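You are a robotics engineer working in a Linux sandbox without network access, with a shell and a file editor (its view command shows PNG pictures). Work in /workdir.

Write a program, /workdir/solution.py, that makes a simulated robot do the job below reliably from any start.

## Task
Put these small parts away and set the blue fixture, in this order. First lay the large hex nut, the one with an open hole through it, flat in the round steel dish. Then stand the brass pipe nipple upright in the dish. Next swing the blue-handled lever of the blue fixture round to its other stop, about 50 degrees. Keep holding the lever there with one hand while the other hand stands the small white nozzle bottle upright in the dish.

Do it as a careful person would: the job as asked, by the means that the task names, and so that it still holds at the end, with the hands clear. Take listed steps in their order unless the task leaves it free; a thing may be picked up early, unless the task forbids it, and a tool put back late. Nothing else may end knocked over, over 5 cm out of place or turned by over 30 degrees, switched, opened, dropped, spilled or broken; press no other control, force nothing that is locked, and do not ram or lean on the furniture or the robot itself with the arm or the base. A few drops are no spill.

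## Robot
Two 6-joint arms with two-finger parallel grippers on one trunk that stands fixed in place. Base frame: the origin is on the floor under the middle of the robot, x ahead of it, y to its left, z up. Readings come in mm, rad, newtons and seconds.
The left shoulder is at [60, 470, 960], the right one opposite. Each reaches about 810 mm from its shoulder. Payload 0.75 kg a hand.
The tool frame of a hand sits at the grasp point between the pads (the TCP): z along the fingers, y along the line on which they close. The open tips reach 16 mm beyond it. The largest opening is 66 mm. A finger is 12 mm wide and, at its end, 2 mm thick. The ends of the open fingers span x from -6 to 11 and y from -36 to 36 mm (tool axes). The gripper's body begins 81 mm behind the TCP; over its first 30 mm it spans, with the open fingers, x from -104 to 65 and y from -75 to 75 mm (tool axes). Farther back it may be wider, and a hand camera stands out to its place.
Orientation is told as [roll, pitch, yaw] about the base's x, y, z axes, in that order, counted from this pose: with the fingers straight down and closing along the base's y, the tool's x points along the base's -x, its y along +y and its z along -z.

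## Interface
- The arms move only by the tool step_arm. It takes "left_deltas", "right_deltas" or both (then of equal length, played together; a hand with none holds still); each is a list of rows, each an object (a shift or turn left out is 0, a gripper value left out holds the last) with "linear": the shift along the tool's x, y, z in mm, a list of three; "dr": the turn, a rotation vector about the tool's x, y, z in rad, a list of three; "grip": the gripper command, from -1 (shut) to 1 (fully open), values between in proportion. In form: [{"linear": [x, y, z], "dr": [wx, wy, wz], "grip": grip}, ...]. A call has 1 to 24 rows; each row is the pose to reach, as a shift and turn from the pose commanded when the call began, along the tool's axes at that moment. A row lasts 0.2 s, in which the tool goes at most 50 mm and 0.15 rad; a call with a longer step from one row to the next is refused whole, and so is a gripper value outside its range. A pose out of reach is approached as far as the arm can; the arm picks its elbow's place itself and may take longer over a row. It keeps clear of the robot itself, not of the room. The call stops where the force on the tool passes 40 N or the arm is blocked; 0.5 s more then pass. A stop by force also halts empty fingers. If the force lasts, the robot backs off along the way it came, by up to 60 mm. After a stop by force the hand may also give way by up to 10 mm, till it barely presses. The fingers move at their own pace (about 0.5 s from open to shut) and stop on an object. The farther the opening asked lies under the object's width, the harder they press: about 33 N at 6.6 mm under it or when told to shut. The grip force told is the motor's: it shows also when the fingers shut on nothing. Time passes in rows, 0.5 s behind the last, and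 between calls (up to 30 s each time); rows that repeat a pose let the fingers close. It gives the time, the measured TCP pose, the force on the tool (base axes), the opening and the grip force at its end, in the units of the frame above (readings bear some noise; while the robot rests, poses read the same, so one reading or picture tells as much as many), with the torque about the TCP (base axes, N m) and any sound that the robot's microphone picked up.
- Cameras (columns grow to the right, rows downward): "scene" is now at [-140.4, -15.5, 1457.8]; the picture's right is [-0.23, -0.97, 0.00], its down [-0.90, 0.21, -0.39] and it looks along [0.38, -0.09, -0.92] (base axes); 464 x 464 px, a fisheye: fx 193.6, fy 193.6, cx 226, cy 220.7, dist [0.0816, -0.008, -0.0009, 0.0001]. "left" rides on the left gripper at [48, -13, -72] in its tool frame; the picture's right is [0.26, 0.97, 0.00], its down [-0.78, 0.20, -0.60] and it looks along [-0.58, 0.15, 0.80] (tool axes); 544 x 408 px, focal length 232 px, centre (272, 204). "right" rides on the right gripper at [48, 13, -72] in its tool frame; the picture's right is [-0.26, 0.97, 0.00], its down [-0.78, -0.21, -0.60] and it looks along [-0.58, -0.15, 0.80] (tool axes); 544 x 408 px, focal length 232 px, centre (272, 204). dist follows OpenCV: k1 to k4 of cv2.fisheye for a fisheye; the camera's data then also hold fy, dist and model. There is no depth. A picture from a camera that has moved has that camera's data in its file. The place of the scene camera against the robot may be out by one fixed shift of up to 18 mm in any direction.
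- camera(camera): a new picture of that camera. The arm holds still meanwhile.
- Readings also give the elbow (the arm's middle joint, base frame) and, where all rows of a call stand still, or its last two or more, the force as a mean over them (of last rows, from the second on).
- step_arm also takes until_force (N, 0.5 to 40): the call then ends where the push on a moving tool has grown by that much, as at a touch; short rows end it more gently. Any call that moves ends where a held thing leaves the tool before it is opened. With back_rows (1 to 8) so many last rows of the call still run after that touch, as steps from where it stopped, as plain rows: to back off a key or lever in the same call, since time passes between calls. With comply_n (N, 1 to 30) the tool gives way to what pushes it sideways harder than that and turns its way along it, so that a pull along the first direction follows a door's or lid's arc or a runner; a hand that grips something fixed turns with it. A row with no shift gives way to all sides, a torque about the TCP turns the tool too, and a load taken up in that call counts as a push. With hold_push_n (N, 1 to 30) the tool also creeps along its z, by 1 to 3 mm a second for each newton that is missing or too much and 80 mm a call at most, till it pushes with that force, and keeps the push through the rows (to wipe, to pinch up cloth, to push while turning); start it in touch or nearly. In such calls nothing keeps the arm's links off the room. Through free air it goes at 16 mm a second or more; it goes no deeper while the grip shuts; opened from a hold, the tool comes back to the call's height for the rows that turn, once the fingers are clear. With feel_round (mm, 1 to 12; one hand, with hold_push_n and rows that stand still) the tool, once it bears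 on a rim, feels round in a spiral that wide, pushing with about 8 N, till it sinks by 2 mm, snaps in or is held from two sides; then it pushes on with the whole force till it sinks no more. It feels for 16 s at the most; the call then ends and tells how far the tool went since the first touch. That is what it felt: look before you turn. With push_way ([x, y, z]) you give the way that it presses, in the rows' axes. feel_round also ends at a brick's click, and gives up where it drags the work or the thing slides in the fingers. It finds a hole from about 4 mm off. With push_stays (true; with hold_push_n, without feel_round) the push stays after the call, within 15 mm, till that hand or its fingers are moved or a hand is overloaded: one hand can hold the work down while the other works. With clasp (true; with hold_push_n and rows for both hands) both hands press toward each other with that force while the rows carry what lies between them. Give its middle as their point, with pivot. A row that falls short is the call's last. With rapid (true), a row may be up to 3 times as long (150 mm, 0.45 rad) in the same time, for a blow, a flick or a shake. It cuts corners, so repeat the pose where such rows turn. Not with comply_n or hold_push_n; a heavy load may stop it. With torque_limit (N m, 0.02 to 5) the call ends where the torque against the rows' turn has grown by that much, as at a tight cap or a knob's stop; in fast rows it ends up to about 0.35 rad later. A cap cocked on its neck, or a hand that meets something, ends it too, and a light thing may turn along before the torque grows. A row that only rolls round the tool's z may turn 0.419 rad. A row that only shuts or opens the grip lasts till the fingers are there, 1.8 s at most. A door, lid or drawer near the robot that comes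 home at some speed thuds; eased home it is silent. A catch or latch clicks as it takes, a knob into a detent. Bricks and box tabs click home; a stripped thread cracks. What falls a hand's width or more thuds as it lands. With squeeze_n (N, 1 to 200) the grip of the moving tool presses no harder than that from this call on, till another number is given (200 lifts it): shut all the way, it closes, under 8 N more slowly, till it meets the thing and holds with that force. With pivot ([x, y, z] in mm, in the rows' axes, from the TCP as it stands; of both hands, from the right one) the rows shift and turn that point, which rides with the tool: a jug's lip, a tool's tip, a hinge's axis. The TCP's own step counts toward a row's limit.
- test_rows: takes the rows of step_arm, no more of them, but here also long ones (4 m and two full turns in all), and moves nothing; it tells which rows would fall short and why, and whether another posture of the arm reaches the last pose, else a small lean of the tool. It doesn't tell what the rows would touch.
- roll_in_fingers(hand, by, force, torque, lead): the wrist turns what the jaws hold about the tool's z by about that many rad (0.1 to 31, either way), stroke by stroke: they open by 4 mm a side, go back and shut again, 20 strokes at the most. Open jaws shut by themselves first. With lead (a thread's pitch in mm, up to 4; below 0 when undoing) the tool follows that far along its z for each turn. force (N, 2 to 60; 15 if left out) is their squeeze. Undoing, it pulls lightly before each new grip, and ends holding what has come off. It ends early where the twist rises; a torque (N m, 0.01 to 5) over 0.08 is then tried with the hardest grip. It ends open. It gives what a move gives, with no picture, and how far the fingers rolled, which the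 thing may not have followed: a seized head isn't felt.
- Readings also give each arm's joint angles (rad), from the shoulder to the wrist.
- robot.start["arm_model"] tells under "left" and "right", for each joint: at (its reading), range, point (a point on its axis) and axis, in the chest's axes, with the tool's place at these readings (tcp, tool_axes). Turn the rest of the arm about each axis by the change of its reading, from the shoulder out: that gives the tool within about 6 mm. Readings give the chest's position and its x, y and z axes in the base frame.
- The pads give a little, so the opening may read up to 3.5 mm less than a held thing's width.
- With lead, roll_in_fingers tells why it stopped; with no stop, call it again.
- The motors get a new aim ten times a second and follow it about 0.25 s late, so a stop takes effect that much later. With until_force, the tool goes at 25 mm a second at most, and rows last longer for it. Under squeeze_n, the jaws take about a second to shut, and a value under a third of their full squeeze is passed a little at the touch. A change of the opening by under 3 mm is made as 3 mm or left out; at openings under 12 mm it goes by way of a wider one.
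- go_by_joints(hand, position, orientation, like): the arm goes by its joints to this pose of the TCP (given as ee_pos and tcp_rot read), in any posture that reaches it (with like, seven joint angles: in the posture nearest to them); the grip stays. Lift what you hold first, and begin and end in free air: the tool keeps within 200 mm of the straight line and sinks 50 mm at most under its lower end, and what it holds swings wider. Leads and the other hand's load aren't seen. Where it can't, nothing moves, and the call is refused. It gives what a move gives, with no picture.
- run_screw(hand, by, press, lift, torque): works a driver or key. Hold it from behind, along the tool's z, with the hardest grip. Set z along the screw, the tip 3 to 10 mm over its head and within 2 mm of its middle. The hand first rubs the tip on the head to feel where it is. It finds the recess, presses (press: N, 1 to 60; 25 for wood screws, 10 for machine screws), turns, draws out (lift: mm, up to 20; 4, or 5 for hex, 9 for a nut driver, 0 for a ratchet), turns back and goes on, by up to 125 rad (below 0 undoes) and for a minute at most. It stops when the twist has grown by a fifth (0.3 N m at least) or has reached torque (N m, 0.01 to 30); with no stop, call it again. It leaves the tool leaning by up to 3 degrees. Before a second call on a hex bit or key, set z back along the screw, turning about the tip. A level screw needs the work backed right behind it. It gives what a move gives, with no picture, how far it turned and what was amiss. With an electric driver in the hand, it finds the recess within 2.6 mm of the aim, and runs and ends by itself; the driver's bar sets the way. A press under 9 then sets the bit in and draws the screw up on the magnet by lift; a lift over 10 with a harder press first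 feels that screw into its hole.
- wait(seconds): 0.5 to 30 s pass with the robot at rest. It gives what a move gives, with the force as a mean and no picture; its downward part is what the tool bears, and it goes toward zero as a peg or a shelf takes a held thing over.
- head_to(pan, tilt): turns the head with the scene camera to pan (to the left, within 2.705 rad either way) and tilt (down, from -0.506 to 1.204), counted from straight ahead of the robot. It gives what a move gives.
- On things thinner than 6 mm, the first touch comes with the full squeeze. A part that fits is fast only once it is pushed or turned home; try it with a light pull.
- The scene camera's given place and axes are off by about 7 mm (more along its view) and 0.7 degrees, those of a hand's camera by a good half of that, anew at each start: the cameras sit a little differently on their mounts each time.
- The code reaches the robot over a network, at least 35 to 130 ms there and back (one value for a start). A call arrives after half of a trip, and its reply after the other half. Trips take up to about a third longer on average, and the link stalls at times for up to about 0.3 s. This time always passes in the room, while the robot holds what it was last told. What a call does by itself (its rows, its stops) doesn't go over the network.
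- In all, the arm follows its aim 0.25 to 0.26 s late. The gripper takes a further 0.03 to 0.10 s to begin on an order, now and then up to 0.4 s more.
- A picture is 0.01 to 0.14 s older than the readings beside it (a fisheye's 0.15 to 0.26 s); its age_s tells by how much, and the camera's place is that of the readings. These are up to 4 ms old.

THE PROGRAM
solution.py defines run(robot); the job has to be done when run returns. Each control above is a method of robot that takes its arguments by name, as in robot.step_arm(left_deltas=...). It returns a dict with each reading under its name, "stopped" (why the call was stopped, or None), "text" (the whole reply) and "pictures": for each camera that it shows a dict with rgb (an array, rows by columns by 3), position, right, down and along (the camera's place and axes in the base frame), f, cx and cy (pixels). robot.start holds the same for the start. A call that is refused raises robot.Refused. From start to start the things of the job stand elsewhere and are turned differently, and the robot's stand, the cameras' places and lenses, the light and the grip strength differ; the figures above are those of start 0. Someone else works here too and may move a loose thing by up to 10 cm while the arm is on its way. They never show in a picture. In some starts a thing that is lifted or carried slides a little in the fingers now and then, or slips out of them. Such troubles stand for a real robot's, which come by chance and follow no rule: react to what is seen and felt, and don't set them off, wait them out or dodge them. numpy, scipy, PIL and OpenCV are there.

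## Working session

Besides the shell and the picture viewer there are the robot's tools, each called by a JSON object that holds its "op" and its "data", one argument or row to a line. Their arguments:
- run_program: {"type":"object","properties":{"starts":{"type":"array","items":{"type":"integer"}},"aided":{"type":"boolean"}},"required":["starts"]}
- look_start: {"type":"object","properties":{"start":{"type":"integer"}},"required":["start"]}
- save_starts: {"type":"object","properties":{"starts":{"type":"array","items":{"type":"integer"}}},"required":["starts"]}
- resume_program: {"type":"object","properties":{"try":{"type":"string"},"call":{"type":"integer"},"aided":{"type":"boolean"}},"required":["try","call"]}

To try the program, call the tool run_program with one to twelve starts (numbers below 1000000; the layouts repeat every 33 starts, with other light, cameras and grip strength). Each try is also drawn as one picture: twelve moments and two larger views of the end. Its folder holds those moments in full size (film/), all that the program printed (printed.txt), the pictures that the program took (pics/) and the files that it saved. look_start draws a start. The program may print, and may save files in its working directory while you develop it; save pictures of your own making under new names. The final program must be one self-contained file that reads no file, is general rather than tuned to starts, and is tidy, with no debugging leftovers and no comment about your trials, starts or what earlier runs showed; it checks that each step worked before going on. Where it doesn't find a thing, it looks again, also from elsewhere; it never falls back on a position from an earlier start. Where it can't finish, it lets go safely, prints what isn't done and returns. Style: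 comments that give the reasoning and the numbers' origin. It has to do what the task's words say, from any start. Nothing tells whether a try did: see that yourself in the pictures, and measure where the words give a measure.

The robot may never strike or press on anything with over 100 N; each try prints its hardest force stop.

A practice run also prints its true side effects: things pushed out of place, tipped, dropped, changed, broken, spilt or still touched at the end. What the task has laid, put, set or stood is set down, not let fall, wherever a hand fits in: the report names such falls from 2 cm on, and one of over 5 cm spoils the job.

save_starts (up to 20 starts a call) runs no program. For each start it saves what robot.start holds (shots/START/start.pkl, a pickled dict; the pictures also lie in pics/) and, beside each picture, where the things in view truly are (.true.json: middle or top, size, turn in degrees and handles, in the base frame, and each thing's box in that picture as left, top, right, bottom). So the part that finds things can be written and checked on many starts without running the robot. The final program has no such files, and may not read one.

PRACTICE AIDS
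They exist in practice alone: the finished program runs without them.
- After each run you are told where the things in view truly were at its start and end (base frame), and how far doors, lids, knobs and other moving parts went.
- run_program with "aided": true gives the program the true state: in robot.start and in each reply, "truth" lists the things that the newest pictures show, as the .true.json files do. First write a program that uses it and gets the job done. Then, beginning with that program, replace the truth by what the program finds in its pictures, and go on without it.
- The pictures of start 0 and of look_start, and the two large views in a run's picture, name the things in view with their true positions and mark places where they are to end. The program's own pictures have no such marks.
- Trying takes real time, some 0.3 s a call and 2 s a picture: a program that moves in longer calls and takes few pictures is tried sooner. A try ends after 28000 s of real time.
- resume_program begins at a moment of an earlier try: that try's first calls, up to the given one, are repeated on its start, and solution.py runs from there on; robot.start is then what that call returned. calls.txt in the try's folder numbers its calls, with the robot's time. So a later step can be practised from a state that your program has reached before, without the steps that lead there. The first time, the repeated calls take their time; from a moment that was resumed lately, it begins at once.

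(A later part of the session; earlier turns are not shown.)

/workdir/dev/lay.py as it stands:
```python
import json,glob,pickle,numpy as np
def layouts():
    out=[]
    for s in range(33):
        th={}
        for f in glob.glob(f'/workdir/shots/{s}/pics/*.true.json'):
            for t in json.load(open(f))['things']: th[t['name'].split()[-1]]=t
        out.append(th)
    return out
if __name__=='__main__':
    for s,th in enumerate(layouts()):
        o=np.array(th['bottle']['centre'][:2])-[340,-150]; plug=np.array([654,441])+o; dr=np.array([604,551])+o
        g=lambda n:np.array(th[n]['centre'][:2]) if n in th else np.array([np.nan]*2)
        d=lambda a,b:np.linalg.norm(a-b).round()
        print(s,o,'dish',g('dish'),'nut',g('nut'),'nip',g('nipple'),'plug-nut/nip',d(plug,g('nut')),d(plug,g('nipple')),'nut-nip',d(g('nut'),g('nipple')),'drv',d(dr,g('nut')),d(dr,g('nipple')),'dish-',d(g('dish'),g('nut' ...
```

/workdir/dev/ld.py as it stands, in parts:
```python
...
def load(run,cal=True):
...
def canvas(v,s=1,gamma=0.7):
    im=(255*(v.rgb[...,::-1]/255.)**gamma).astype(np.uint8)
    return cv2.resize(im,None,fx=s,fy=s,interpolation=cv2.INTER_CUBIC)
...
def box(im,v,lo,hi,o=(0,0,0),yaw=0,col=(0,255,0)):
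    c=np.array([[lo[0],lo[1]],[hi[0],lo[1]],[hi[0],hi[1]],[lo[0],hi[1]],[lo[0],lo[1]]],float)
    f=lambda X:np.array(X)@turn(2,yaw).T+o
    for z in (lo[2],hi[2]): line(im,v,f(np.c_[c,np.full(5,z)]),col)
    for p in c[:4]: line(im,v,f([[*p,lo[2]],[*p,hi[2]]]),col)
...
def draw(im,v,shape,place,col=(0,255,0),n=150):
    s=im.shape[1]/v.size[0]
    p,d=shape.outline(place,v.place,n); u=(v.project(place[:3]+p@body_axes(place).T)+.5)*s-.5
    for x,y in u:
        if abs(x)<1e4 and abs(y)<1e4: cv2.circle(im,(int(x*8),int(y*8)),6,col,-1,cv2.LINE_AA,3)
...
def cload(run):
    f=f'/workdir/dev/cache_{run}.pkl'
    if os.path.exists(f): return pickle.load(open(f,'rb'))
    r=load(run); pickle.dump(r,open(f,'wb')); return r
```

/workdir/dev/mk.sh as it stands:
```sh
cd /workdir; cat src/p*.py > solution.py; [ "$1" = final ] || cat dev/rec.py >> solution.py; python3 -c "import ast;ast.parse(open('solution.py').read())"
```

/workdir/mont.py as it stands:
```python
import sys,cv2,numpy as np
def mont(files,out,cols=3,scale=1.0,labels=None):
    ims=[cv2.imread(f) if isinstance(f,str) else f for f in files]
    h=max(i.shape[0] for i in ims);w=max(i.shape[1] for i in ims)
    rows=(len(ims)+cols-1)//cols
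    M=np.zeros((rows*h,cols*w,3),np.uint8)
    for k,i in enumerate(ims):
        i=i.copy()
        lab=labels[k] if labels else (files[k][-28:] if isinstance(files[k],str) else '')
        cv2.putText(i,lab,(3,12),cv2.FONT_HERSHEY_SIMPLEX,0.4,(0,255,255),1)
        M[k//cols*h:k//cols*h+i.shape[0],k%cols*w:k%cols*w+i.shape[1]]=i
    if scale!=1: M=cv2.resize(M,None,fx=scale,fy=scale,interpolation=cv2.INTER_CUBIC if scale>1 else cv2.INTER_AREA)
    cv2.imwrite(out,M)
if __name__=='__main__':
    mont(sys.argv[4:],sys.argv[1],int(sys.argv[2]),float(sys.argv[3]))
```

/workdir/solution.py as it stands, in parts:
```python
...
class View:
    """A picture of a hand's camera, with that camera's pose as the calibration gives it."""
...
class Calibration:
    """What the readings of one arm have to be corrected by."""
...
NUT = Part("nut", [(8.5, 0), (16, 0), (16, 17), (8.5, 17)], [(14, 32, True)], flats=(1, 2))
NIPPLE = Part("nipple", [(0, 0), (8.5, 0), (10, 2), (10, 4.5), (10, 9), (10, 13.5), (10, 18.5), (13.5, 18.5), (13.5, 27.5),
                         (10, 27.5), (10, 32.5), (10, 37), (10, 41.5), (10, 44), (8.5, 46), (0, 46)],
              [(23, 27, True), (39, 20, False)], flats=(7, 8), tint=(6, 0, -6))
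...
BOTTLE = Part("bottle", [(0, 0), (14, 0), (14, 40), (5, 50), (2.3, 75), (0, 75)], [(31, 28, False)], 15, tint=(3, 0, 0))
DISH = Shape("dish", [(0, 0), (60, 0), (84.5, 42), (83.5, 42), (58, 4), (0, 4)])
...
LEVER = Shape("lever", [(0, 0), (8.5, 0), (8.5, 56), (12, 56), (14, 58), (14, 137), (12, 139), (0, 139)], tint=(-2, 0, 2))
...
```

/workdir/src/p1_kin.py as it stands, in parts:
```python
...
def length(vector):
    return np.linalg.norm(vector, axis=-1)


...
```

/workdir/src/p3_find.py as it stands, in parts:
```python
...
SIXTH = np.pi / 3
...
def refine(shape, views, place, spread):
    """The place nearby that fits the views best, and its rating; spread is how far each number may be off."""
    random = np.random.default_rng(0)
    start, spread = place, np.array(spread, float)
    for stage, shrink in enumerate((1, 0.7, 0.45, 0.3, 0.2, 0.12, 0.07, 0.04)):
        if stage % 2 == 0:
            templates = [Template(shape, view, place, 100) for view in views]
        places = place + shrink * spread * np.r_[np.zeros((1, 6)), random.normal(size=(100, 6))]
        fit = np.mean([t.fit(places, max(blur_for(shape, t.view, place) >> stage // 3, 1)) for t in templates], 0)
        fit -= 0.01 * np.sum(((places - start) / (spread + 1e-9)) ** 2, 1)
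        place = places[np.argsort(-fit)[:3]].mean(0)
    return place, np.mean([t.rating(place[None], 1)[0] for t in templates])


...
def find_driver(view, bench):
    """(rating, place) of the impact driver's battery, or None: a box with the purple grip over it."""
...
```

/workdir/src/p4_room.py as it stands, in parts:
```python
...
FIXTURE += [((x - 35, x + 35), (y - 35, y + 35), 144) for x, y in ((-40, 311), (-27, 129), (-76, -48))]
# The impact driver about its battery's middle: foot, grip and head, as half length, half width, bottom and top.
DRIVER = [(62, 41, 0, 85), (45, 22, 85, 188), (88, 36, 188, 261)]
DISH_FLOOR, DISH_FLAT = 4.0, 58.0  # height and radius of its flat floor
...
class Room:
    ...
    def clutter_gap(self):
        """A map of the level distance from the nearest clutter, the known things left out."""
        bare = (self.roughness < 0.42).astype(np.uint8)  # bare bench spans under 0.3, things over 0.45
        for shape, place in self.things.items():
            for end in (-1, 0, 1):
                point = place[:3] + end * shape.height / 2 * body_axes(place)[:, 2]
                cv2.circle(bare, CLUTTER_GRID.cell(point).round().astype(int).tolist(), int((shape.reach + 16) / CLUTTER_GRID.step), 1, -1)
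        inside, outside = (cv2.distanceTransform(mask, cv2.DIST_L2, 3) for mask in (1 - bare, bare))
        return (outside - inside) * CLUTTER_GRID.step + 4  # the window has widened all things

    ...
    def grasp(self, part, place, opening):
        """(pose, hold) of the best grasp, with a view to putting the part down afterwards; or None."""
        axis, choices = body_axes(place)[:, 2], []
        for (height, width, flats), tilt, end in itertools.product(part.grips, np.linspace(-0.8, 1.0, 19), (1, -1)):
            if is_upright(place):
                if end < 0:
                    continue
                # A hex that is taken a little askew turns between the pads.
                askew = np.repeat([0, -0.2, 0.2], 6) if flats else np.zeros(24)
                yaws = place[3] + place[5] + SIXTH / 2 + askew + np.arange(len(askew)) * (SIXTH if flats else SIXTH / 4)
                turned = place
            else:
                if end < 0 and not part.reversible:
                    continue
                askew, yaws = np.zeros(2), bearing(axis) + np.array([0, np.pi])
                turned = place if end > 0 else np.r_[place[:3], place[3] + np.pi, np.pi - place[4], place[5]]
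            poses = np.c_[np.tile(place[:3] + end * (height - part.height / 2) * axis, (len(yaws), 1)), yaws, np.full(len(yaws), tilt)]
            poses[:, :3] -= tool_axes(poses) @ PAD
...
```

{"op": "look_start", "data": {
  "start": 12
}}

```text
t: 0.0
left_ee_pos: [274.6, 631.3, 1113.9]
left_tcp_rot: [-0.016, 0.022, 0.002]
left_force: [-0.1, 0.7, 0.1]
left_torque: [-0.01, 0.02, -0.01]
left_width: 66.1
left_gripper_force: 0.1
left_joint angles: [-0.642, -0.267, 0.0, 1.676, -0.002, 1.761, -0.642]
left_elbow: [42.0, 457.1, 1265.0]
right_ee_pos: [298.9, -190.6, 1120.7]
right_tcp_rot: [-0.007, 0.007, 0.0]
right_force: [0.1, 0.8, 0.9]
right_torque: [-0.06, 0.04, 0.0]
right_width: 66.1
right_gripper_force: 0.2
right_joint angles: [0.864, 0.058, 0.0, 1.299, 0.002, 1.798, 0.862]
right_elbow: [109.9, -412.1, 1256.1]
chest position: [0.0, -0.1, 960.0]
chest axes: [[1.0, 0.0, 0.0], [0.0, 1.0, 0.0], [0.0, 0.0, 1.0]]
head pan, tilt: [-0.291, 0.997]
pictures: runs/008_start12/pics/000_scene.png, runs/008_start12/pics/000_right.png, runs/008_start12/pics/000_left.png
```

```bash
cd /workdir; cat > dev/d4.py <<'E'
exec(open('/workdir/dev/ld.py').read())
ims=[]
C,V,T=cload('007_start8'); b=C['left'].bench
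r,p=max([r for r in [find_driver(v,b) for v in V['left'][2:7]] if r],key=lambda r:r[0]); print(r,p,np.degrees(p[3]+p[5]),b)
for v in V['left'][3:6]:
    im=canvas(v,2)
    for x,y,z0,z1 in DRIVER: box(im,v,(-x,-y,b+z0),(x,y,b+z1),np.r_[p[:2],0],p[3]+p[5])
    ims.append(im)
mont(ims[1:],'v/a.png',2,0.9)
E
python3 dev/d4.py
```

```text
0.6202846574591683 [610.8 519.7 898.5   0.    0.    2.8] 157.96082723998603 878.2010562446634
```

View /workdir/v/a.png

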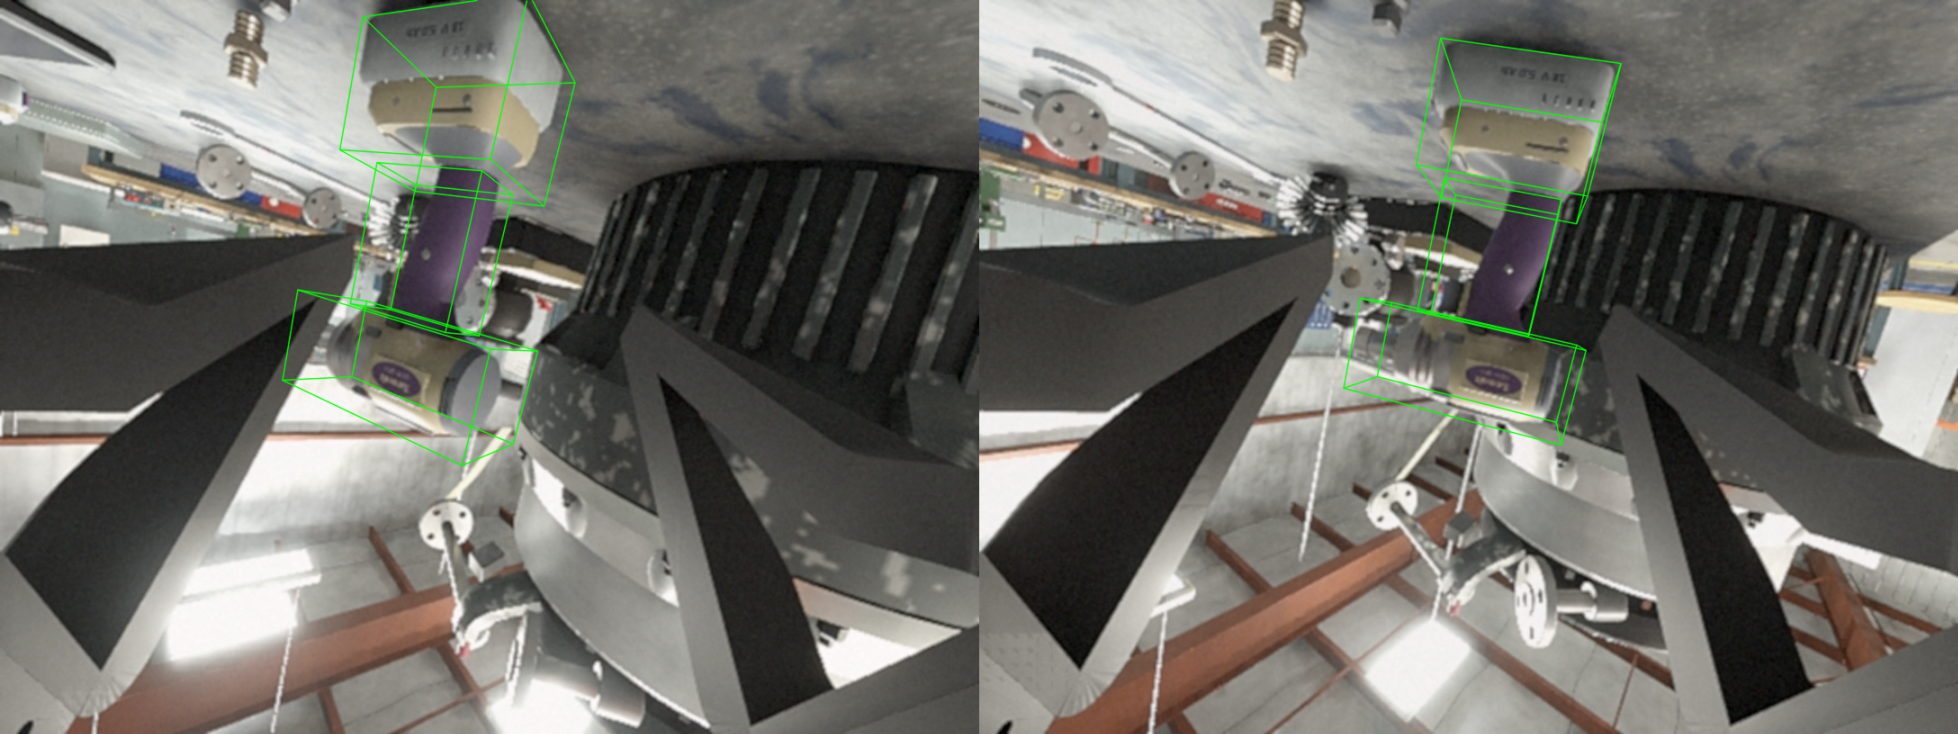

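```bash
cd /workdir; python3 - <<'E'
s=open('src/p4_room.py').read()
s=s.replace("foot, grip and head, as half length, half width, bottom and top.\nDRIVER = [(62, 41, 0, 85), (45, 22, 85, 188), (88, 36, 188, 261)]","battery, foot, grip and head, as half length, half width, bottom and top.\nDRIVER = [(62, 41, 0, 45), (52, 37, 45, 72), (40, 21, 72, 188), (88, 36, 188, 261)]")
s=s.replace("if flats else np.zeros(24)","if flats else np.zeros(48)").replace("(SIXTH if flats else SIXTH / 4)","(SIXTH if flats else SIXTH / 8)")
open('src/p4_room.py','w').write(s)
E
python3 dev/d2.py 12; sh dev/mk.sh
```

```text
12 nut -35/40 w32 c7 d18 h80 | nipple NOGRASP | bot -68/52 w28 c4 d7 h189 2s
```

{"op": "run_program", "data": {
  "starts": [0],
  "aided": true
}}

```text
start 0: the program ran to its end; ended at 81 s after 48 calls; force stops 0; side effects: far big nut is still touched; picture: runs/009_start0/film.png
truly, at the start (base frame, mm): heavy hex nut middle [629.0, 281.0, 888.0], turned -23.0 degrees; steel sorting dish middle [374.0, 110.0, 901.0], turned -120.0 degrees; brass pipe nipple middle [576.0, 388.0, 903.0], turned -74.0 degrees; blue holding fixture swing arm middle [527.0, -408.0, 896.0], turned to 0.0 degrees (shut 0.0, open 50.0); thread lock bottle middle [340.0, -150.0, 1002.0], turned 90.0 degrees; hammer middle [565.0, 30.0, 896.0], turned 94.0 degrees
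truly, at the end (base frame, mm): heavy hex nut middle [572.0, 308.0, 905.0], turned -19.0 degrees; steel sorting dish middle [374.0, 110.0, 901.0], turned -120.0 degrees; brass pipe nipple middle [576.0, 388.0, 903.0], turned -74.0 degrees; blue holding fixture swing arm middle [527.0, -408.0, 896.0], turned to 0.0 degrees (shut 0.0, open 50.0); thread lock bottle middle [340.0, -150.0, 1002.0], turned 90.0 degrees; pipe plug middle [654.0, 441.0, 894.0], turned -10.0 degrees; hammer middle [565.0, 30.0, 896.0], turned 94.0 degrees; battery pack middle [613.0, 547.0, 901.0], turned -22.0 degrees; impact driver middle [604.0, 551.0, 1031.0], turned -22.0 degrees; impact driver socket middle [681.0, 520.0, 1105.0], turned to 0.0 degrees (shut 0.0, open 360.0); small combination spanner middle [820.0, -49.0, 899.0], turned 110.0 degrees
truly, parts that move: blue holding fixture swing arm turns from 0 (shut) to 50 (open) degrees: 0 at the start, 0 to 0 on the way, 0 at the end; impact driver socket turns from 0 (shut) to 360 (open) degrees: 0 at the start, 0 to 0 on the way, 0 at the end; impact driver trigger slides from 0 (shut) to 6 (open) mm: -0 at the start, -0 to -0 on the way, -0 at the end; impact driver battery catch turns from 0 (shut) to 12 (open) degrees: -0 at the start, -0 to -0 on the way, -0 at the end
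solution.py:723: RuntimeWarning: overflow encountered in multiply
  return (outside - inside) * CLUTTER_GRID.step + 4  # the window has widened all things
SETBACK 30 the nut is not where it was
Traceback (most recent call last):
  File "solution.py", line 1502, in run
    try: _run(REC)
         ~~~~^^^^^
  File "solution.py", line 1427, in run
    step()
    ~~~~^^
  File "solution.py", line 1420, in <lambda>
    ("laying the nut in the dish", lambda: job.put_away(NUT)),
                                           ~~~~~~~~~~~~^^^^^
  File "solution.py", line 1316, in put_away
    self.put_down()
    ~~~~~~~~~~~~~^^
  File "solution.py", line 1252, in put_down
    pose = self.hover(*disposal[1:])
  File "solution.py", line 1469, in g
    r=f(*a,**k); after(r,*a,**k); return r
  File "solution.py", line 1224, in hover
    in_dish = self.room.in_dish(spot)
  File "solution.py", line 705, in in_dish
    return DISH in self.things and length((place - self.things[DISH])[:2]) < DISH_FLAT + margin
                                           ~~~~~~^~~~~~~~~~~~~~~~~~~
ValueError: operands could not be broadcast together with shapes (3,) (6,) 

cpu 15 calls 49 t 80.7
```

```bash
cd /workdir; cat runs/009_start0/trace.txt | cut -c1-220; wc -l solution.py src/*.py
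cat > dev/f1.py <<'E'
# run, calls... : crops of all fits in those calls (or all)
exec(open('/workdir/dev/ld.py').read())
run=sys.argv[1]; log=pickle.load(open(f'/workdir/runs/{run}/log.pkl','rb')); fits=pickle.load(open(f'/workdir/runs/{run}/fits.pkl','rb'))
S={s.name:s for s in (NUT,NIPPLE,BOTTLE,DISH,LEVER)}
calls=list(map(int,sys.argv[3:])); ims=[];lab=[]
for c in calls:
    h,p=list(log[c][2]['pictures'].items())[0]
    v=View(p,Calibration(h),66); im=canvas(v,1); t=str(c)
    for k,(call,name,place,rating,pl,ax) in enumerate(fits):
        if call==c:
            v.place,v.axes=pl,ax; draw(im,v,S[name],place,n=80); t+=' %s %.2f'%(name[:3],rating)
    ims.append(im); lab.append(t)
mont(ims,'v/a.png',int(sys.argv[2]),1.0,lab)
E
```

```text
10 t12   driver ('0.19', '[520.9 495.3 900.3 | 0 0 156]')
10 t12   driver None
10 t12   driver ('0.53', '[622.7 539.0 899.3 | 0 0 158]')
10 t12   driver ('0.19', '[520.9 495.3 900.3 | 0 0 156]')
10 t12   driver None
10 t12   driver ('0.53', '[622.7 539.0 899.3 | 0 0 158]')
21 t37   sight_lever lever 0.94 [543.0 -418.3 893.8 | -50 90 0] d [ 3.7 -1.   2.3] true [527.0, -408.0, 896.0] y t 0.0
22 t44   move [345.2 130.9 1067.1 | -50 11] err [-0.9 -0.8 -1.8] w 66.1
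23 t44 look_at [367.  105.  900.5] [344.3 130.1 1065.3 | -51 11]
23 t44   match dish upright 0.75 [368.5 102.5 901.0 | 0 0 0] true [374.0, 110.0, 901.0] y-120.0 t0 
23 t44 SURVEY ('left', array([ 0. , -0.3,  0.5, -3.5, -1.2,  0.9]), np.float64(878.4), array([ 5.8, -3.5, -2.2]), [160, 200, 232, 244, 260, 107, 32]) ('right', array([-0. ,  0.3, -1. , -0.4,  0.4, -2.3]), np.float64(878.
24 t52   move [591.2 280.6 1011.0 | -20 17] err [ 1.7  2.9 -6.3] w 66.1
25 t52 look_at [627.4 267.7 886.8] [593.0 283.5 1004.7 | -19 16]
25 t52   match nut upright 0.73 [628.3 267.6 886.4 | 0 0 6] true [629.0, 281.0, 888.0] y-23.0 t0 
25 t52 GRASP nut ('[628.5 267.5 901.4 | -24 17]', 32, 'cost 6.0', 'disp 5.2')
26 t55   move [598.7 280.6 1006.5 | -24 17] err [ 2.1 -0.9 -1.4] w 66.1
27 t56   grip left 57 -> 57.1 0.0
28 t56   track nut 0.70 [629.0 267.0 885.1 | 0 0 6] d [ 0.7 -0.6 -1.3] true [629.0, 281.0, 888.0] y-23.0 t0 
29 t58   move [617.1 272.4 943.1 | -24 17] err [-2.6 -3.1 -1.8] w 57.1
30 t58   track nut 0.37 [628.6 267.3 885.7 | 0 0 6] d [-0.4  0.2  0.6] true [572.0, 306.0, 888.0] y-19.0 t0 
30 t58 SETBACK the nut is not where it was
32 t61   grip left 57 -> 57.1 0.1
34 t65   move [592.8 279.9 1009.3 | -20 17] err [-0.3 -0.4 -0.3] w 57.1
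35 t65 look_at [629.  267.  885.1] [592.5 279.5 1009.0 | -20 17]
35 t65   match nut upright 0.77 [571.5 294.4 887.3 | 0 0 9] true [572.0, 306.0, 888.0] y-19.0 t0 
35 t65 GRASP nut ('[573.5 293.7 902.0 | -21 6]', 32, 'cost 3.4', 'disp 4.7')
36 t68   move [563.2 297.5 1011.5 | -21 6] err [ 1.5 -0.7  2.9] w 57.1
37 t70   grip left 57 -> 57.1 0.1
38 t70   track nut 0.76 [571.3 294.2 887.1 | 0 0 10] d [-0.3 -0.2 -0.2] true [572.0, 306.0, 888.0] y-19.0 t0 
39 t72   move [569.0 295.0 946.6 | -20 6] err [-0.5  1.2 -1.9] w 57.1
40 t72   track nut 0.75 [571.1 294.4 887.0 | 0 0 10] d [-0.2  0.1 -0.1] true [572.0, 306.0, 888.0] y-19.0 t0 
41 t75   move [573.0 293.6 901.7 | -20 6] err [-2.2 -2.4  0.1] w 57.1
42 t75   track nut 0.75 [570.8 294.2 887.7 | 0 0 10] d [-0.3 -0.2  0.7] true [572.0, 306.0, 888.0] y-19.0 t0 
45 t78   settle left 1.7 [-0.7 -1.5 -0.4] lead [ -2.1 -14.9  -2.2  20.9  -0.6  -4.3]
46 t79   grip left 0 -> 33.1 32.8
47 t81   move [572.7 293.5 920.4 | -20 6] err [-1.   1.  -2.9] w 33.1
48 t81   measure_hold nut 0.71 [569.9 295.9 904.1 | -19 -0 29] d [-0.1 -1.2 -0.2] true [572.0, 308.0, 905.0] y-19.0 t1 
48 t81   hold [ 3.5  0.7 14.4] slant 5.2
  1506 solution.py
   101 src/p1_kin.py
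   255 src/p2_cal.py
   227 src/p3_find.py
   301 src/p4_room.py
   110 src/p5_arm.py
   442 src/p6_job.py
  2942 total
```

```bash
cd /workdir; python3 - <<'E'
s=open('src/p4_room.py').read()
s=s.replace("length((place - self.things[DISH])[:2])","length(place[:2] - self.things[DISH][:2])")
s=s.replace("inside, outside = (cv2.distanceTransform(mask, cv2.DIST_L2, 3) for mask in (1 - bare, bare))","inside, outside = (np.minimum(cv2.distanceTransform(mask, cv2.DIST_L2, 3), 100) for mask in (1 - bare, bare))")
open('src/p4_room.py','w').write(s)
s=open('src/p3_find.py').read()
s=s.replace("return place, np.mean([t.rating(place[None], 1)[0] for t in templates])","return place, templates[-1].rating(place[None], 1)[0]")
s=s.replace('"""The place nearby that fits the views best, and its rating; spread is how far each number may be off."""','"""The place nearby that fits the views best, and its rating in the last; spread is how far each number may be off."""')
open('src/p3_find.py','w').write(s)
E
sh dev/mk.sh
```

```text
(no output)
```

{"op": "run_program", "data": {
  "starts": [0],
  "aided": true
}}

```text
start 0: the program ran to its end; ended at 274 s after 143 calls; force stops 0; side effects: none; picture: runs/010_start0/film.png
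truly, at the start (base frame, mm): heavy hex nut middle [629.0, 281.0, 888.0], turned -23.0 degrees; steel sorting dish middle [374.0, 110.0, 901.0], turned -120.0 degrees; brass pipe nipple middle [576.0, 388.0, 903.0], turned -74.0 degrees; blue holding fixture swing arm middle [527.0, -408.0, 896.0], turned to 0.0 degrees (shut 0.0, open 50.0); thread lock bottle middle [340.0, -150.0, 1002.0], turned 90.0 degrees; hammer middle [565.0, 30.0, 896.0], turned 94.0 degrees
truly, at the end (base frame, mm): heavy hex nut middle [394.0, 113.0, 892.0], turned -47.0 degrees; steel sorting dish middle [374.0, 110.0, 901.0], turned -121.0 degrees; brass pipe nipple middle [349.0, 89.0, 907.0], turned -116.0 degrees; blue holding fixture swing arm middle [553.0, -347.0, 896.0], turned to 50.0 degrees (shut 0.0, open 50.0); thread lock bottle middle [351.0, 131.0, 921.0], turned 78.0 degrees; hammer middle [565.0, 30.0, 896.0], turned 94.0 degrees; small combination spanner middle [820.0, -49.0, 899.0], turned 110.0 degrees; build record pad middle [870.0, -50.0, 888.0], turned 98.0 degrees
truly, parts that move: blue holding fixture swing arm turns from 0 (shut) to 50 (open) degrees: 0 at the start, 0 to 50 on the way, 50 at the end; impact driver socket turns from 0 (shut) to 360 (open) degrees: 0 at the start, 0 to 0 on the way, 0 at the end; impact driver trigger slides from 0 (shut) to 6 (open) mm: -0 at the start, -0 to -0 on the way, -0 at the end; impact driver battery catch turns from 0 (shut) to 12 (open) degrees: -0 at the start, -0 to -0 on the way, -0 at the end
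The nut, the nipple and the bottle are in the dish, and the lever is at its other stop.
cpu 66 calls 144 t 273.9
```

```bash
cd /workdir; sed -n '28,400p' runs/010_start0/trace.txt | cut -c1-150
```

```text
39 t72   grip left 0 -> 33.1 33.1
40 t73   move [628.3 267.2 922.6 | -24 17] err [ 1.2  1.9 -0. ] w 33.1
41 t73   measure_hold nut 0.60 [630.0 269.9 908.6 | -24 -0 29] d [-0.5 -2.2  2.8] true [631.0, 284.0, 907.0] y-24.0 t1 
41 t73   hold [ 4.3  0.7 14.5] slant 16.7
43 t80   move [388.9 106.0 965.1 | -48 17] err [ 1. -1.  5.] w 33.1
44 t80   measure_hold nut 0.62 [390.4 105.5 956.0 | -48 -1 28] d [-0.1  0.3  0.2] true [396.0, 114.0, 955.0] y-47.0 t2 
44 t80   hold [ 4.6  0.8 14.2] slant 17.0
44 t80   track dish 0.46 [368.9 101.9 902.0 | 0 0 0] d [ 1.1 -0.8 -1.5] true [374.0, 110.0, 901.0] y-120.0 t0 
45 t82   move [390.1 105.0 922.4 | -48 17] err [ 1.  -0.1  2.6] w 33.1
46 t82   measure_hold nut 0.67 [391.2 105.1 910.2 | -48 -0 29] d [ 0.1 -0.3 -0.3] true [396.0, 114.0, 909.0] y-47.0 t1 
46 t82   hold [ 4.4  0.7 14.6] slant 16.9
46 t82   track dish 0.44 [368.1 102.1 902.0 | 0 0 0] d [-0.8  0.2 -0. ] true [374.0, 110.0, 901.0] y-120.0 t0 
46 t82 HOVER [389.2 105.5 908.7 | -48 17] cost 4.2
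47 t84   move [389.2 105.5 907.7 | -48 17] err [-0.5 -1.6  1.2] w 33.1
48 t85   push [ 0.5 -0.6 -0.5] [389.3 103.3 908.5 | -47 18] [4.2, -4.3, 14.2]
50 t87   grip left 48 -> 48.1 0.0
51 t89   move [381.5 111.4 942.7 | -48 18] err [ 1.4  0.9 -0.1] w 48.1
52 t91   move [368.5 125.7 1003.7 | -48 18] err [-2.6 -0.  -1.3] w 48.1
53 t93   grip left 66 -> 66.1 0.0
54 t93   track dish 0.63 [368.2 102.6 902.2 | 0 0 0] d [0.1 0.5 0.3] true [374.0, 110.0, 901.0] y-120.0 t0 
54 t93   track nut 0.73 [389.5 104.5 893.1 | -48 0 29] d [-0.1  0.2 -0.3] true [394.0, 113.0, 892.0] y-47.0 t0 
55 t101   move [550.5 380.3 1031.9 | -10 11] err [ 0.8  4.7 -4.2] w 66.1
56 t101 look_at [575.9 375.7 904.5] [551.2 385.1 1027.7 | -10 11]
56 t101   match nipple upright 0.67 [576.1 375.7 904.0 | 0 0 18] true [576.0, 388.0, 903.0] y-74.0 t0 
56 t101 GRASP nipple ('[577.2 375.5 929.4 | -12 11]', 20, 'cost 0.0', 'disp 1.8')
57 t104   move [555.8 379.9 1037.2 | -12 11] err [-0.7 -2.6  0.2] w 66.1
58 t106   grip left 51 -> 51.0 0.0
59 t106   track nipple 0.75 [576.5 375.9 902.6 | 0 0 16] d [ 0.5  0.2 -1.4] true [576.0, 388.0, 903.0] y-74.0 t0 
60 t109   move [569.0 377.7 972.2 | -14 11] err [ 0.8  0.5 -1.5] w 51.0
61 t109   track nipple 0.72 [576.9 375.8 903.0 | 0 0 17] d [ 0.4 -0.1  0.3] true [576.0, 388.0, 903.0] y-74.0 t0 
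62 t111   move [578.0 375.5 928.4 | -13 11] err [ 0.3 -1.6  0.1] w 51.0
63 t111   track nipple 0.60 [576.7 375.6 903.6 | 0 0 16] d [-0.2 -0.2  0.6] true [576.0, 388.0, 903.0] y-74.0 t0 
63 t111   settle left 1.5 [-0.7 -1.2  0.6] lead [ -3.8 -12.9  -4.9  14.5   4.7  -4.2]
64 t113   grip left 0 -> 19.7 33.3
65 t114   move [577.8 375.3 947.0 | -14 11] err [-1.1 -0.2 -2.9] w 19.7
66 t114   measure_hold nipple 0.69 [575.4 376.2 920.4 | -14 4 28] d [ 0.7 -0.9 -0.3] true [574.0, 389.0, 919.0] y-75.0 t1 
66 t114   hold [ 6.2  0.6 24. ] slant 15.2
68 t122   move [343.1 81.9 988.0 | -54 15] err [-0.9 -0.8  6.7] w 19.7
69 t122   measure_hold nipple 0.51 [343.5 81.1 970.7 | -54 0 27] d [ 0.5  0.3 -0.3] true [348.0, 89.0, 970.0] y-115.0 t5 
69 t122   hold [ 6.3  1.1 24.3] slant 16.4
69 t122   track dish 0.53 [368.0 101.6 902.7 | 0 0 0] d [-0.3 -1.   0.4] true [374.0, 110.0, 901.0] y-120.0 t0 
70 t124   move [342.0 81.1 947.8 | -54 16] err [ 1.8 -0.1  0.9] w 19.7
71 t124   measure_hold nipple 0.57 [345.1 80.8 923.0 | -54 -0 28] d [ 0.3 -0.3 -0.6] true [350.0, 90.0, 923.0] y-115.0 t5 
71 t124   hold [ 6.   1.2 25. ] slant 16.2
71 t124   track dish 0.53 [368.1 101.9 901.9 | 0 0 0] d [ 0.1  0.3 -0.7] true [374.0, 110.0, 901.0] y-120.0 t0 
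71 t124 HOVER [341.9 81.6 933.6 | -54 16] cost 0.0
72 t126   move [341.9 81.6 932.6 | -54 16] err [0.3 0.2 0.7] w 19.7
73 t126   push [ 0.3 -0.4 -0.8] [342.6 81.3 932.5 | -54 17] [2.3, -3.4, 10.2]
75 t129   grip left 35 -> 34.5 0.1
76 t131   move [337.2 90.2 967.0 | -54 17] err [-0.   0.7  1.4] w 34.5
77 t133   move [326.1 105.3 1028.2 | -54 17] err [ 0.  -0.  -0.5] w 34.5
78 t134   grip left 66 -> 65.5 0.0
79 t134   track dish 0.73 [367.7 102.4 902.7 | 0 0 0] d [-0.4  0.5  0.8] true [374.0, 110.0, 901.0] y-120.0 t0 
79 t134   track nut 0.58 [389.7 104.5 892.9 | -48 0 29] d [ 0.7  0.3 -0.7] true [394.0, 113.0, 892.0] y-47.0 t0 
79 t134   track nipple 0.60 [344.1 81.2 908.6 | -54 0 25] d [-0.9 -0.5  0.9] true [350.0, 89.0, 907.0] y-116.0 t0 
80 t136   grip right 52 -> 51.9 0.0
82 t138   sight_lever lever 0.95 [542.5 -418.5 896.3 | -49 90 0] d [-0.3 -0.2  0.7] true [527.0, -408.0, 896.0] y t 0.0
84 t140   sight_lever lever 0.89 [542.6 -419.6 896.7 | -50 90 0] d [ 0.1 -1.1  0.4] true [527.0, -408.0, 896.0] y t 0.0
85 t143   settle right 1.2 [-1.1 -0.5  0. ] lead [  2.3 -14.7  -1.8  -9.3   2.2   7.7]
86 t145   grip right 0 -> 24.6 22.4
90 t158   push [-1.7  6.  -2.2] [598.7 -361.5 897.4 | -6 7] [-29.8, -9.2, -2.5]
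91 t159   push [-2.4  3.4 -2.7] [598.9 -356.9 897.0 | -4 7] [-11.8, -5.7, 3.4]
92 t161   push [-2.5  3.3 -2.2] [599.2 -352.3 897.5 | -1 7] [-26.7, -8.0, -1.0]
93 t162   push [-2.5  4.7 -2.1] [599.3 -346.2 897.6 | 2 7] [-31.2, -11.2, -1.0]
94 t163   push [-2.3 -0.7 -2.5] [599.5 -345.4 897.1 | 3 7] [-9.3, -6.9, 4.7]
96 t165   push [-2.6 -1.6 -2.6] [599.1 -345.5 897.0 | 3 7] [-19.0, -7.1, -6.6]
96 t165 SWUNG 51.8
97 t171   move [484.5 523.3 1019.0 | 7 40] err [-1.6  0.6 -5.2] w 65.5
98 t171 look_at [567.6 533.7 919.6] [482.9 523.9 1013.8 | 7 40]
98 t171   match bottle upright 0.27 [567.4 531.7 919.3 | 0 0 0] true [340.0, -150.0, 1002.0] y90.0 t0 
98 t171   match bottle lying 0.36 [626.1 572.9 894.3 | 106 90 0] true [340.0, -150.0, 1002.0] y90.0 t0 
99 t180   move [553.7 501.3 975.1 | 45 52] err [ 1.9 -6.4  0.7] w 65.5
100 t180 look_at [626.1 572.9 894.3] [555.6 494.9 975.8 | 44 51]
100 t180   match bottle upright 0.17 [472.7 598.9 918.2 | 0 0 0] true [340.0, -150.0, 1002.0] y90.0 t0 
100 t180   match bottle lying 0.39 [476.6 650.5 896.3 | 37 90 0] true [340.0, -150.0, 1002.0] y90.0 t0 
101 t188   move [420.9 602.7 1003.6 | 41 34] err [-1.5  1.4 -0.7] w 65.5
102 t188 look_at [476.6 650.5 896.3] [419.4 604.1 1002.9 | 41 34]
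102 t188   match bottle upright 0.27 [578.0 574.7 918.4 | 0 0 0] true [340.0, -150.0, 1002.0] y90.0 t0 
102 t188   match bottle lying 0.22 [556.7 536.2 895.1 | 104 90 0] true [340.0, -150.0, 1002.0] y90.0 t0 
103 t199   move [283.3 121.2 1046.5 | -57 11] err [-0.8 -0.   3.8] w 65.5
104 t199 look_at [297.2  99.4 919.1] [282.4 121.2 1050.3 | -57 11]
104 t199   match bottle upright 0.34 [418.2 -167.4 983.4 | 0 0 0] true [340.0, -150.0, 1002.0] y90.0 t0 
104 t199   match bottle lying 0.43 [438.5 33.8 895.8 | 289 90 0] true [340.0, -150.0, 1002.0] y90.0 t0 
105 t207   move [413.3 62.8 1020.0 | -49 17] err [ 2.8  2.7 -1.5] w 65.5
106 t207 look_at [438.5  33.8 895.8] [416.1 65.5 1018.5 | -49 17]
106 t207   match bottle upright 0.28 [346.6 7.2 1002.3 | 0 0 0] true [340.0, -150.0, 1002.0] y90.0 t0 
106 t207   match bottle lying 0.64 [322.2 4.0 979.1 | 178 90 0] true [340.0, -150.0, 1002.0] y90.0 t0 
107 t219   move [303.4 37.5 1103.3 | -61 17] err [-2.1  0.3  3.8] w 65.5
108 t219 look_at [322.2   4.  979.1] [301.3 37.8 1107.0 | -61 18]
108 t219   match bottle upright 0.33 [409.9 -177.1 1004.2 | 0 0 0] true [340.0, -150.0, 1002.0] y90.0 t0 
108 t219   match bottle lying 0.41 [304.0 -10.3 894.9 | 233 90 0] true [340.0, -150.0, 1002.0] y90.0 t0 
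109 t227   move [322.8 -48.7 1073.2 | -63 34] err [-0.5 -0.6 -4.1] w 65.5
110 t227 look_at [ 355.9 -114.2  965.9] [322.2 -49.4 1069.1 | -63 34]
110 t227   match bottle upright 1.05 [330.7 -158.6 1004.9 | 0 0 0] true [340.0, -150.0, 1002.0] y90.0 t0 
110 t227 GRASP bottle ('[329.0 -154.5 1006.8 | -68 46]', 28, 'cost 0.0', 'disp 8.4')
111 t230   move [298.8 -81.6 1083.4 | -68 46] err [-1.  -0.3 -2.2] w 65.5
112 t232   grip left 48 -> 47.6 0.1
113 t232   track bottle 1.13 [330.5 -157.2 1005.7 | 0 0 0] d [-0.2  1.4  0.8] true [340.0, -150.0, 1002.0] y90.0 t0 
114 t234   move [316.5 -123.3 1039.0 | -68 46] err [3.4 1.3 2. ] w 47.6
115 t234   track bottle 0.79 [330.5 -157.6 1005.9 | 0 0 0] d [-0.1 -0.4  0.2] true [340.0, -150.0, 1002.0] y90.0 t0 
116 t236   move [328.8 -153.6 1007.8 | -68 46] err [-1.5 -0.5 -1.2] w 47.6
117 t236   track bottle 0.95 [330.3 -157.7 1006.2 | 0 0 0] d [-0.2 -0.1  0.3] true [340.0, -150.0, 1002.0] y90.0 t0 
119 t238   settle left 1.3 [ 0.8 -0.3  1. ] lead [  0.3 -11.5  12.   -7.5  -7.3  -4.7]
120 t241   grip left 0 -> 26.7 15.9
121 t242   move [328.6 -153.6 1026.1 | -68 46] err [-1.4 -0.  -1.5] w 26.7
122 t242   measure_hold bottle 0.28 [329.5 -156.8 1025.2 | -67 -7 68] d [-0.1  0.4 -1.7] true [339.0, -150.0, 1023.0] y91.0 t1 
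122 t242   hold [-4.3  1.   1.8] slant 45.8
123 t247   move [345.5 131.0 976.4 | -80 46] err [0.2 2.1 1.2] w 26.7
124 t247   measure_hold bottle 0.22 [347.6 127.2 977.6 | -80 -3 68] d [ 0.6 -1.6 -1.8] true [351.0, 137.0, 977.0] y78.0 t1 
124 t247   hold [-4.3  1.   1.8] slant 45.8
124 t247   track dish 0.53 [369.2 102.4 902.4 | 0 0 0] d [ 1.5  0.  -0.3] true [374.0, 110.0, 901.0] y-120.0 t0 
125 t250   move [347.0 131.0 935.1 | -80 46] err [-0.   1.6 -1.1] w 26.7
126 t250   measure_hold bottle 0.21 [348.7 127.9 937.1 | -80 -5 68] d [0.1 0.4 0.5] true [352.0, 136.0, 934.0] y78.0 t1 
126 t250   hold [-4.3  1.   1.8] slant 45.8
126 t250   track dish 0.53 [369.8 101.7 902.3 | 0 0 0] d [ 0.6 -0.7 -0.1] true [374.0, 110.0, 901.0] y-120.0 t0 
126 t250 HOVER [347.6 130.3 921.0 | -80 46] cost 8.9
127 t251   move [347.6 130.3 920.0 | -80 46] err [-0.9 -1.7  2.6] w 26.7
128 t252   push [ 0.3 -0.8 -0.1] [347.0 127.8 922.5 | -80 47] [1.1, 2.1, 10.3]
130 t255   grip left 42 -> 41.8 0.0
131 t256   move [342.6 153.1 946.5 | -80 47] err [ 0.6  0.5 -3.7] w 41.8
132 t258   move [334.7 198.8 990.5 | -80 47] err [-0.9  0.3  0.9] w 41.8
133 t260   grip left 66 -> 65.8 0.1
134 t260   track dish 0.54 [369.6 103.6 901.9 | 0 0 0] d [-0.3  1.9 -0.5] true [374.0, 110.0, 901.0] y-121.0 t0 
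134 t260   track nut 0.68 [390.0 103.9 893.9 | -48 0 29] d [-1.6 -1.8  1.9] true [394.0, 113.0, 892.0] y-47.0 t0 
134 t260   track nipple 0.35 [345.5 79.2 907.9 | -54 0 27] d [-0.5 -3.2  0.2] true [349.0, 89.0, 907.0] y-116.0 t0 
135 t264   move [330.6 103.2 1035.1 | -54 11] err [-0.3 -2.   0.9] w 65.8
136 t264 look_at [345.9  82.4 907.7] [330.3 101.2 1036.0 | -54 12]
136 t264   match nipple upright 0.57 [345.5 79.8 904.5 | 0 0 35] true [349.0, 89.0, 907.0] y-116.0 t0 
136 t264   track bottle 0.37 [347.7 122.0 922.4 | -80 0 68] d [-0.8 -3.3 -0.7] true [351.0, 131.0, 921.0] y78.0 t0 
137 t267   move [332.0 145.0 1050.6 | -50 11] err [-0.7  1.5 -1. ] w 65.8
138 t267 look_at [348.6 125.2 923.2] [331.3 146.5 1049.6 | -50 11]
138 t267   match bottle upright 0.92 [347.3 122.5 919.3 | 0 0 0] true [351.0, 131.0, 921.0] y78.0 t0 
140 t270   grip right 52 -> 51.9 0.1
143 t274   sight_lever lever 1.01 [572.2 -344.6 899.3 | 1 90 0] d [-3.1  0.4  2.7] true [553.0, -347.0, 896.0] y t 50.0
```

View /workdir/runs/010_start0/film.png

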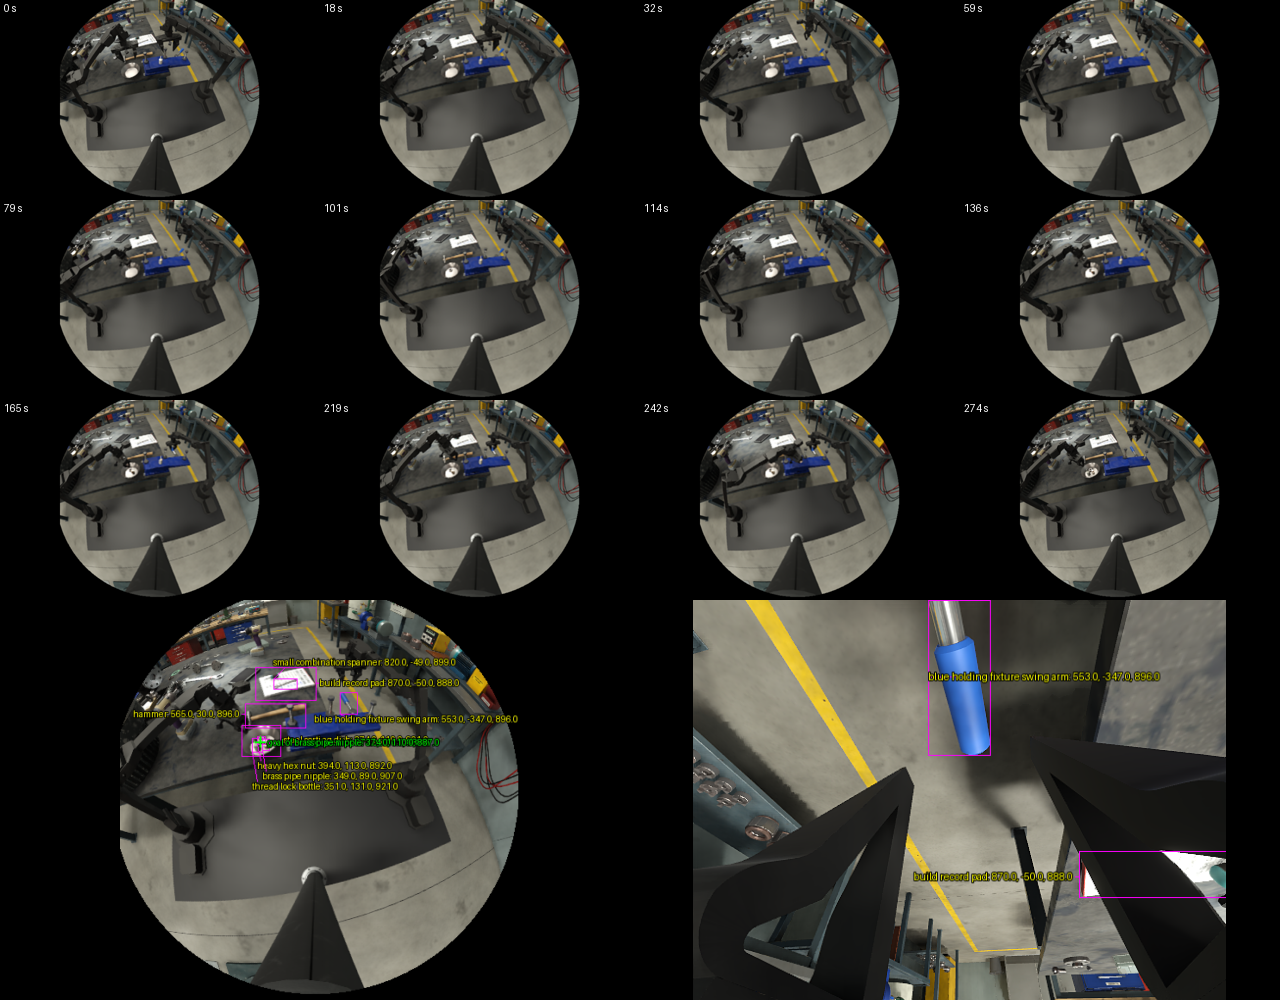

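```bash
cd /workdir; python3 dev/f1.py 010_start0 3 44 46 69 106 117 122 126 134 138
```

```text
(no output)
```

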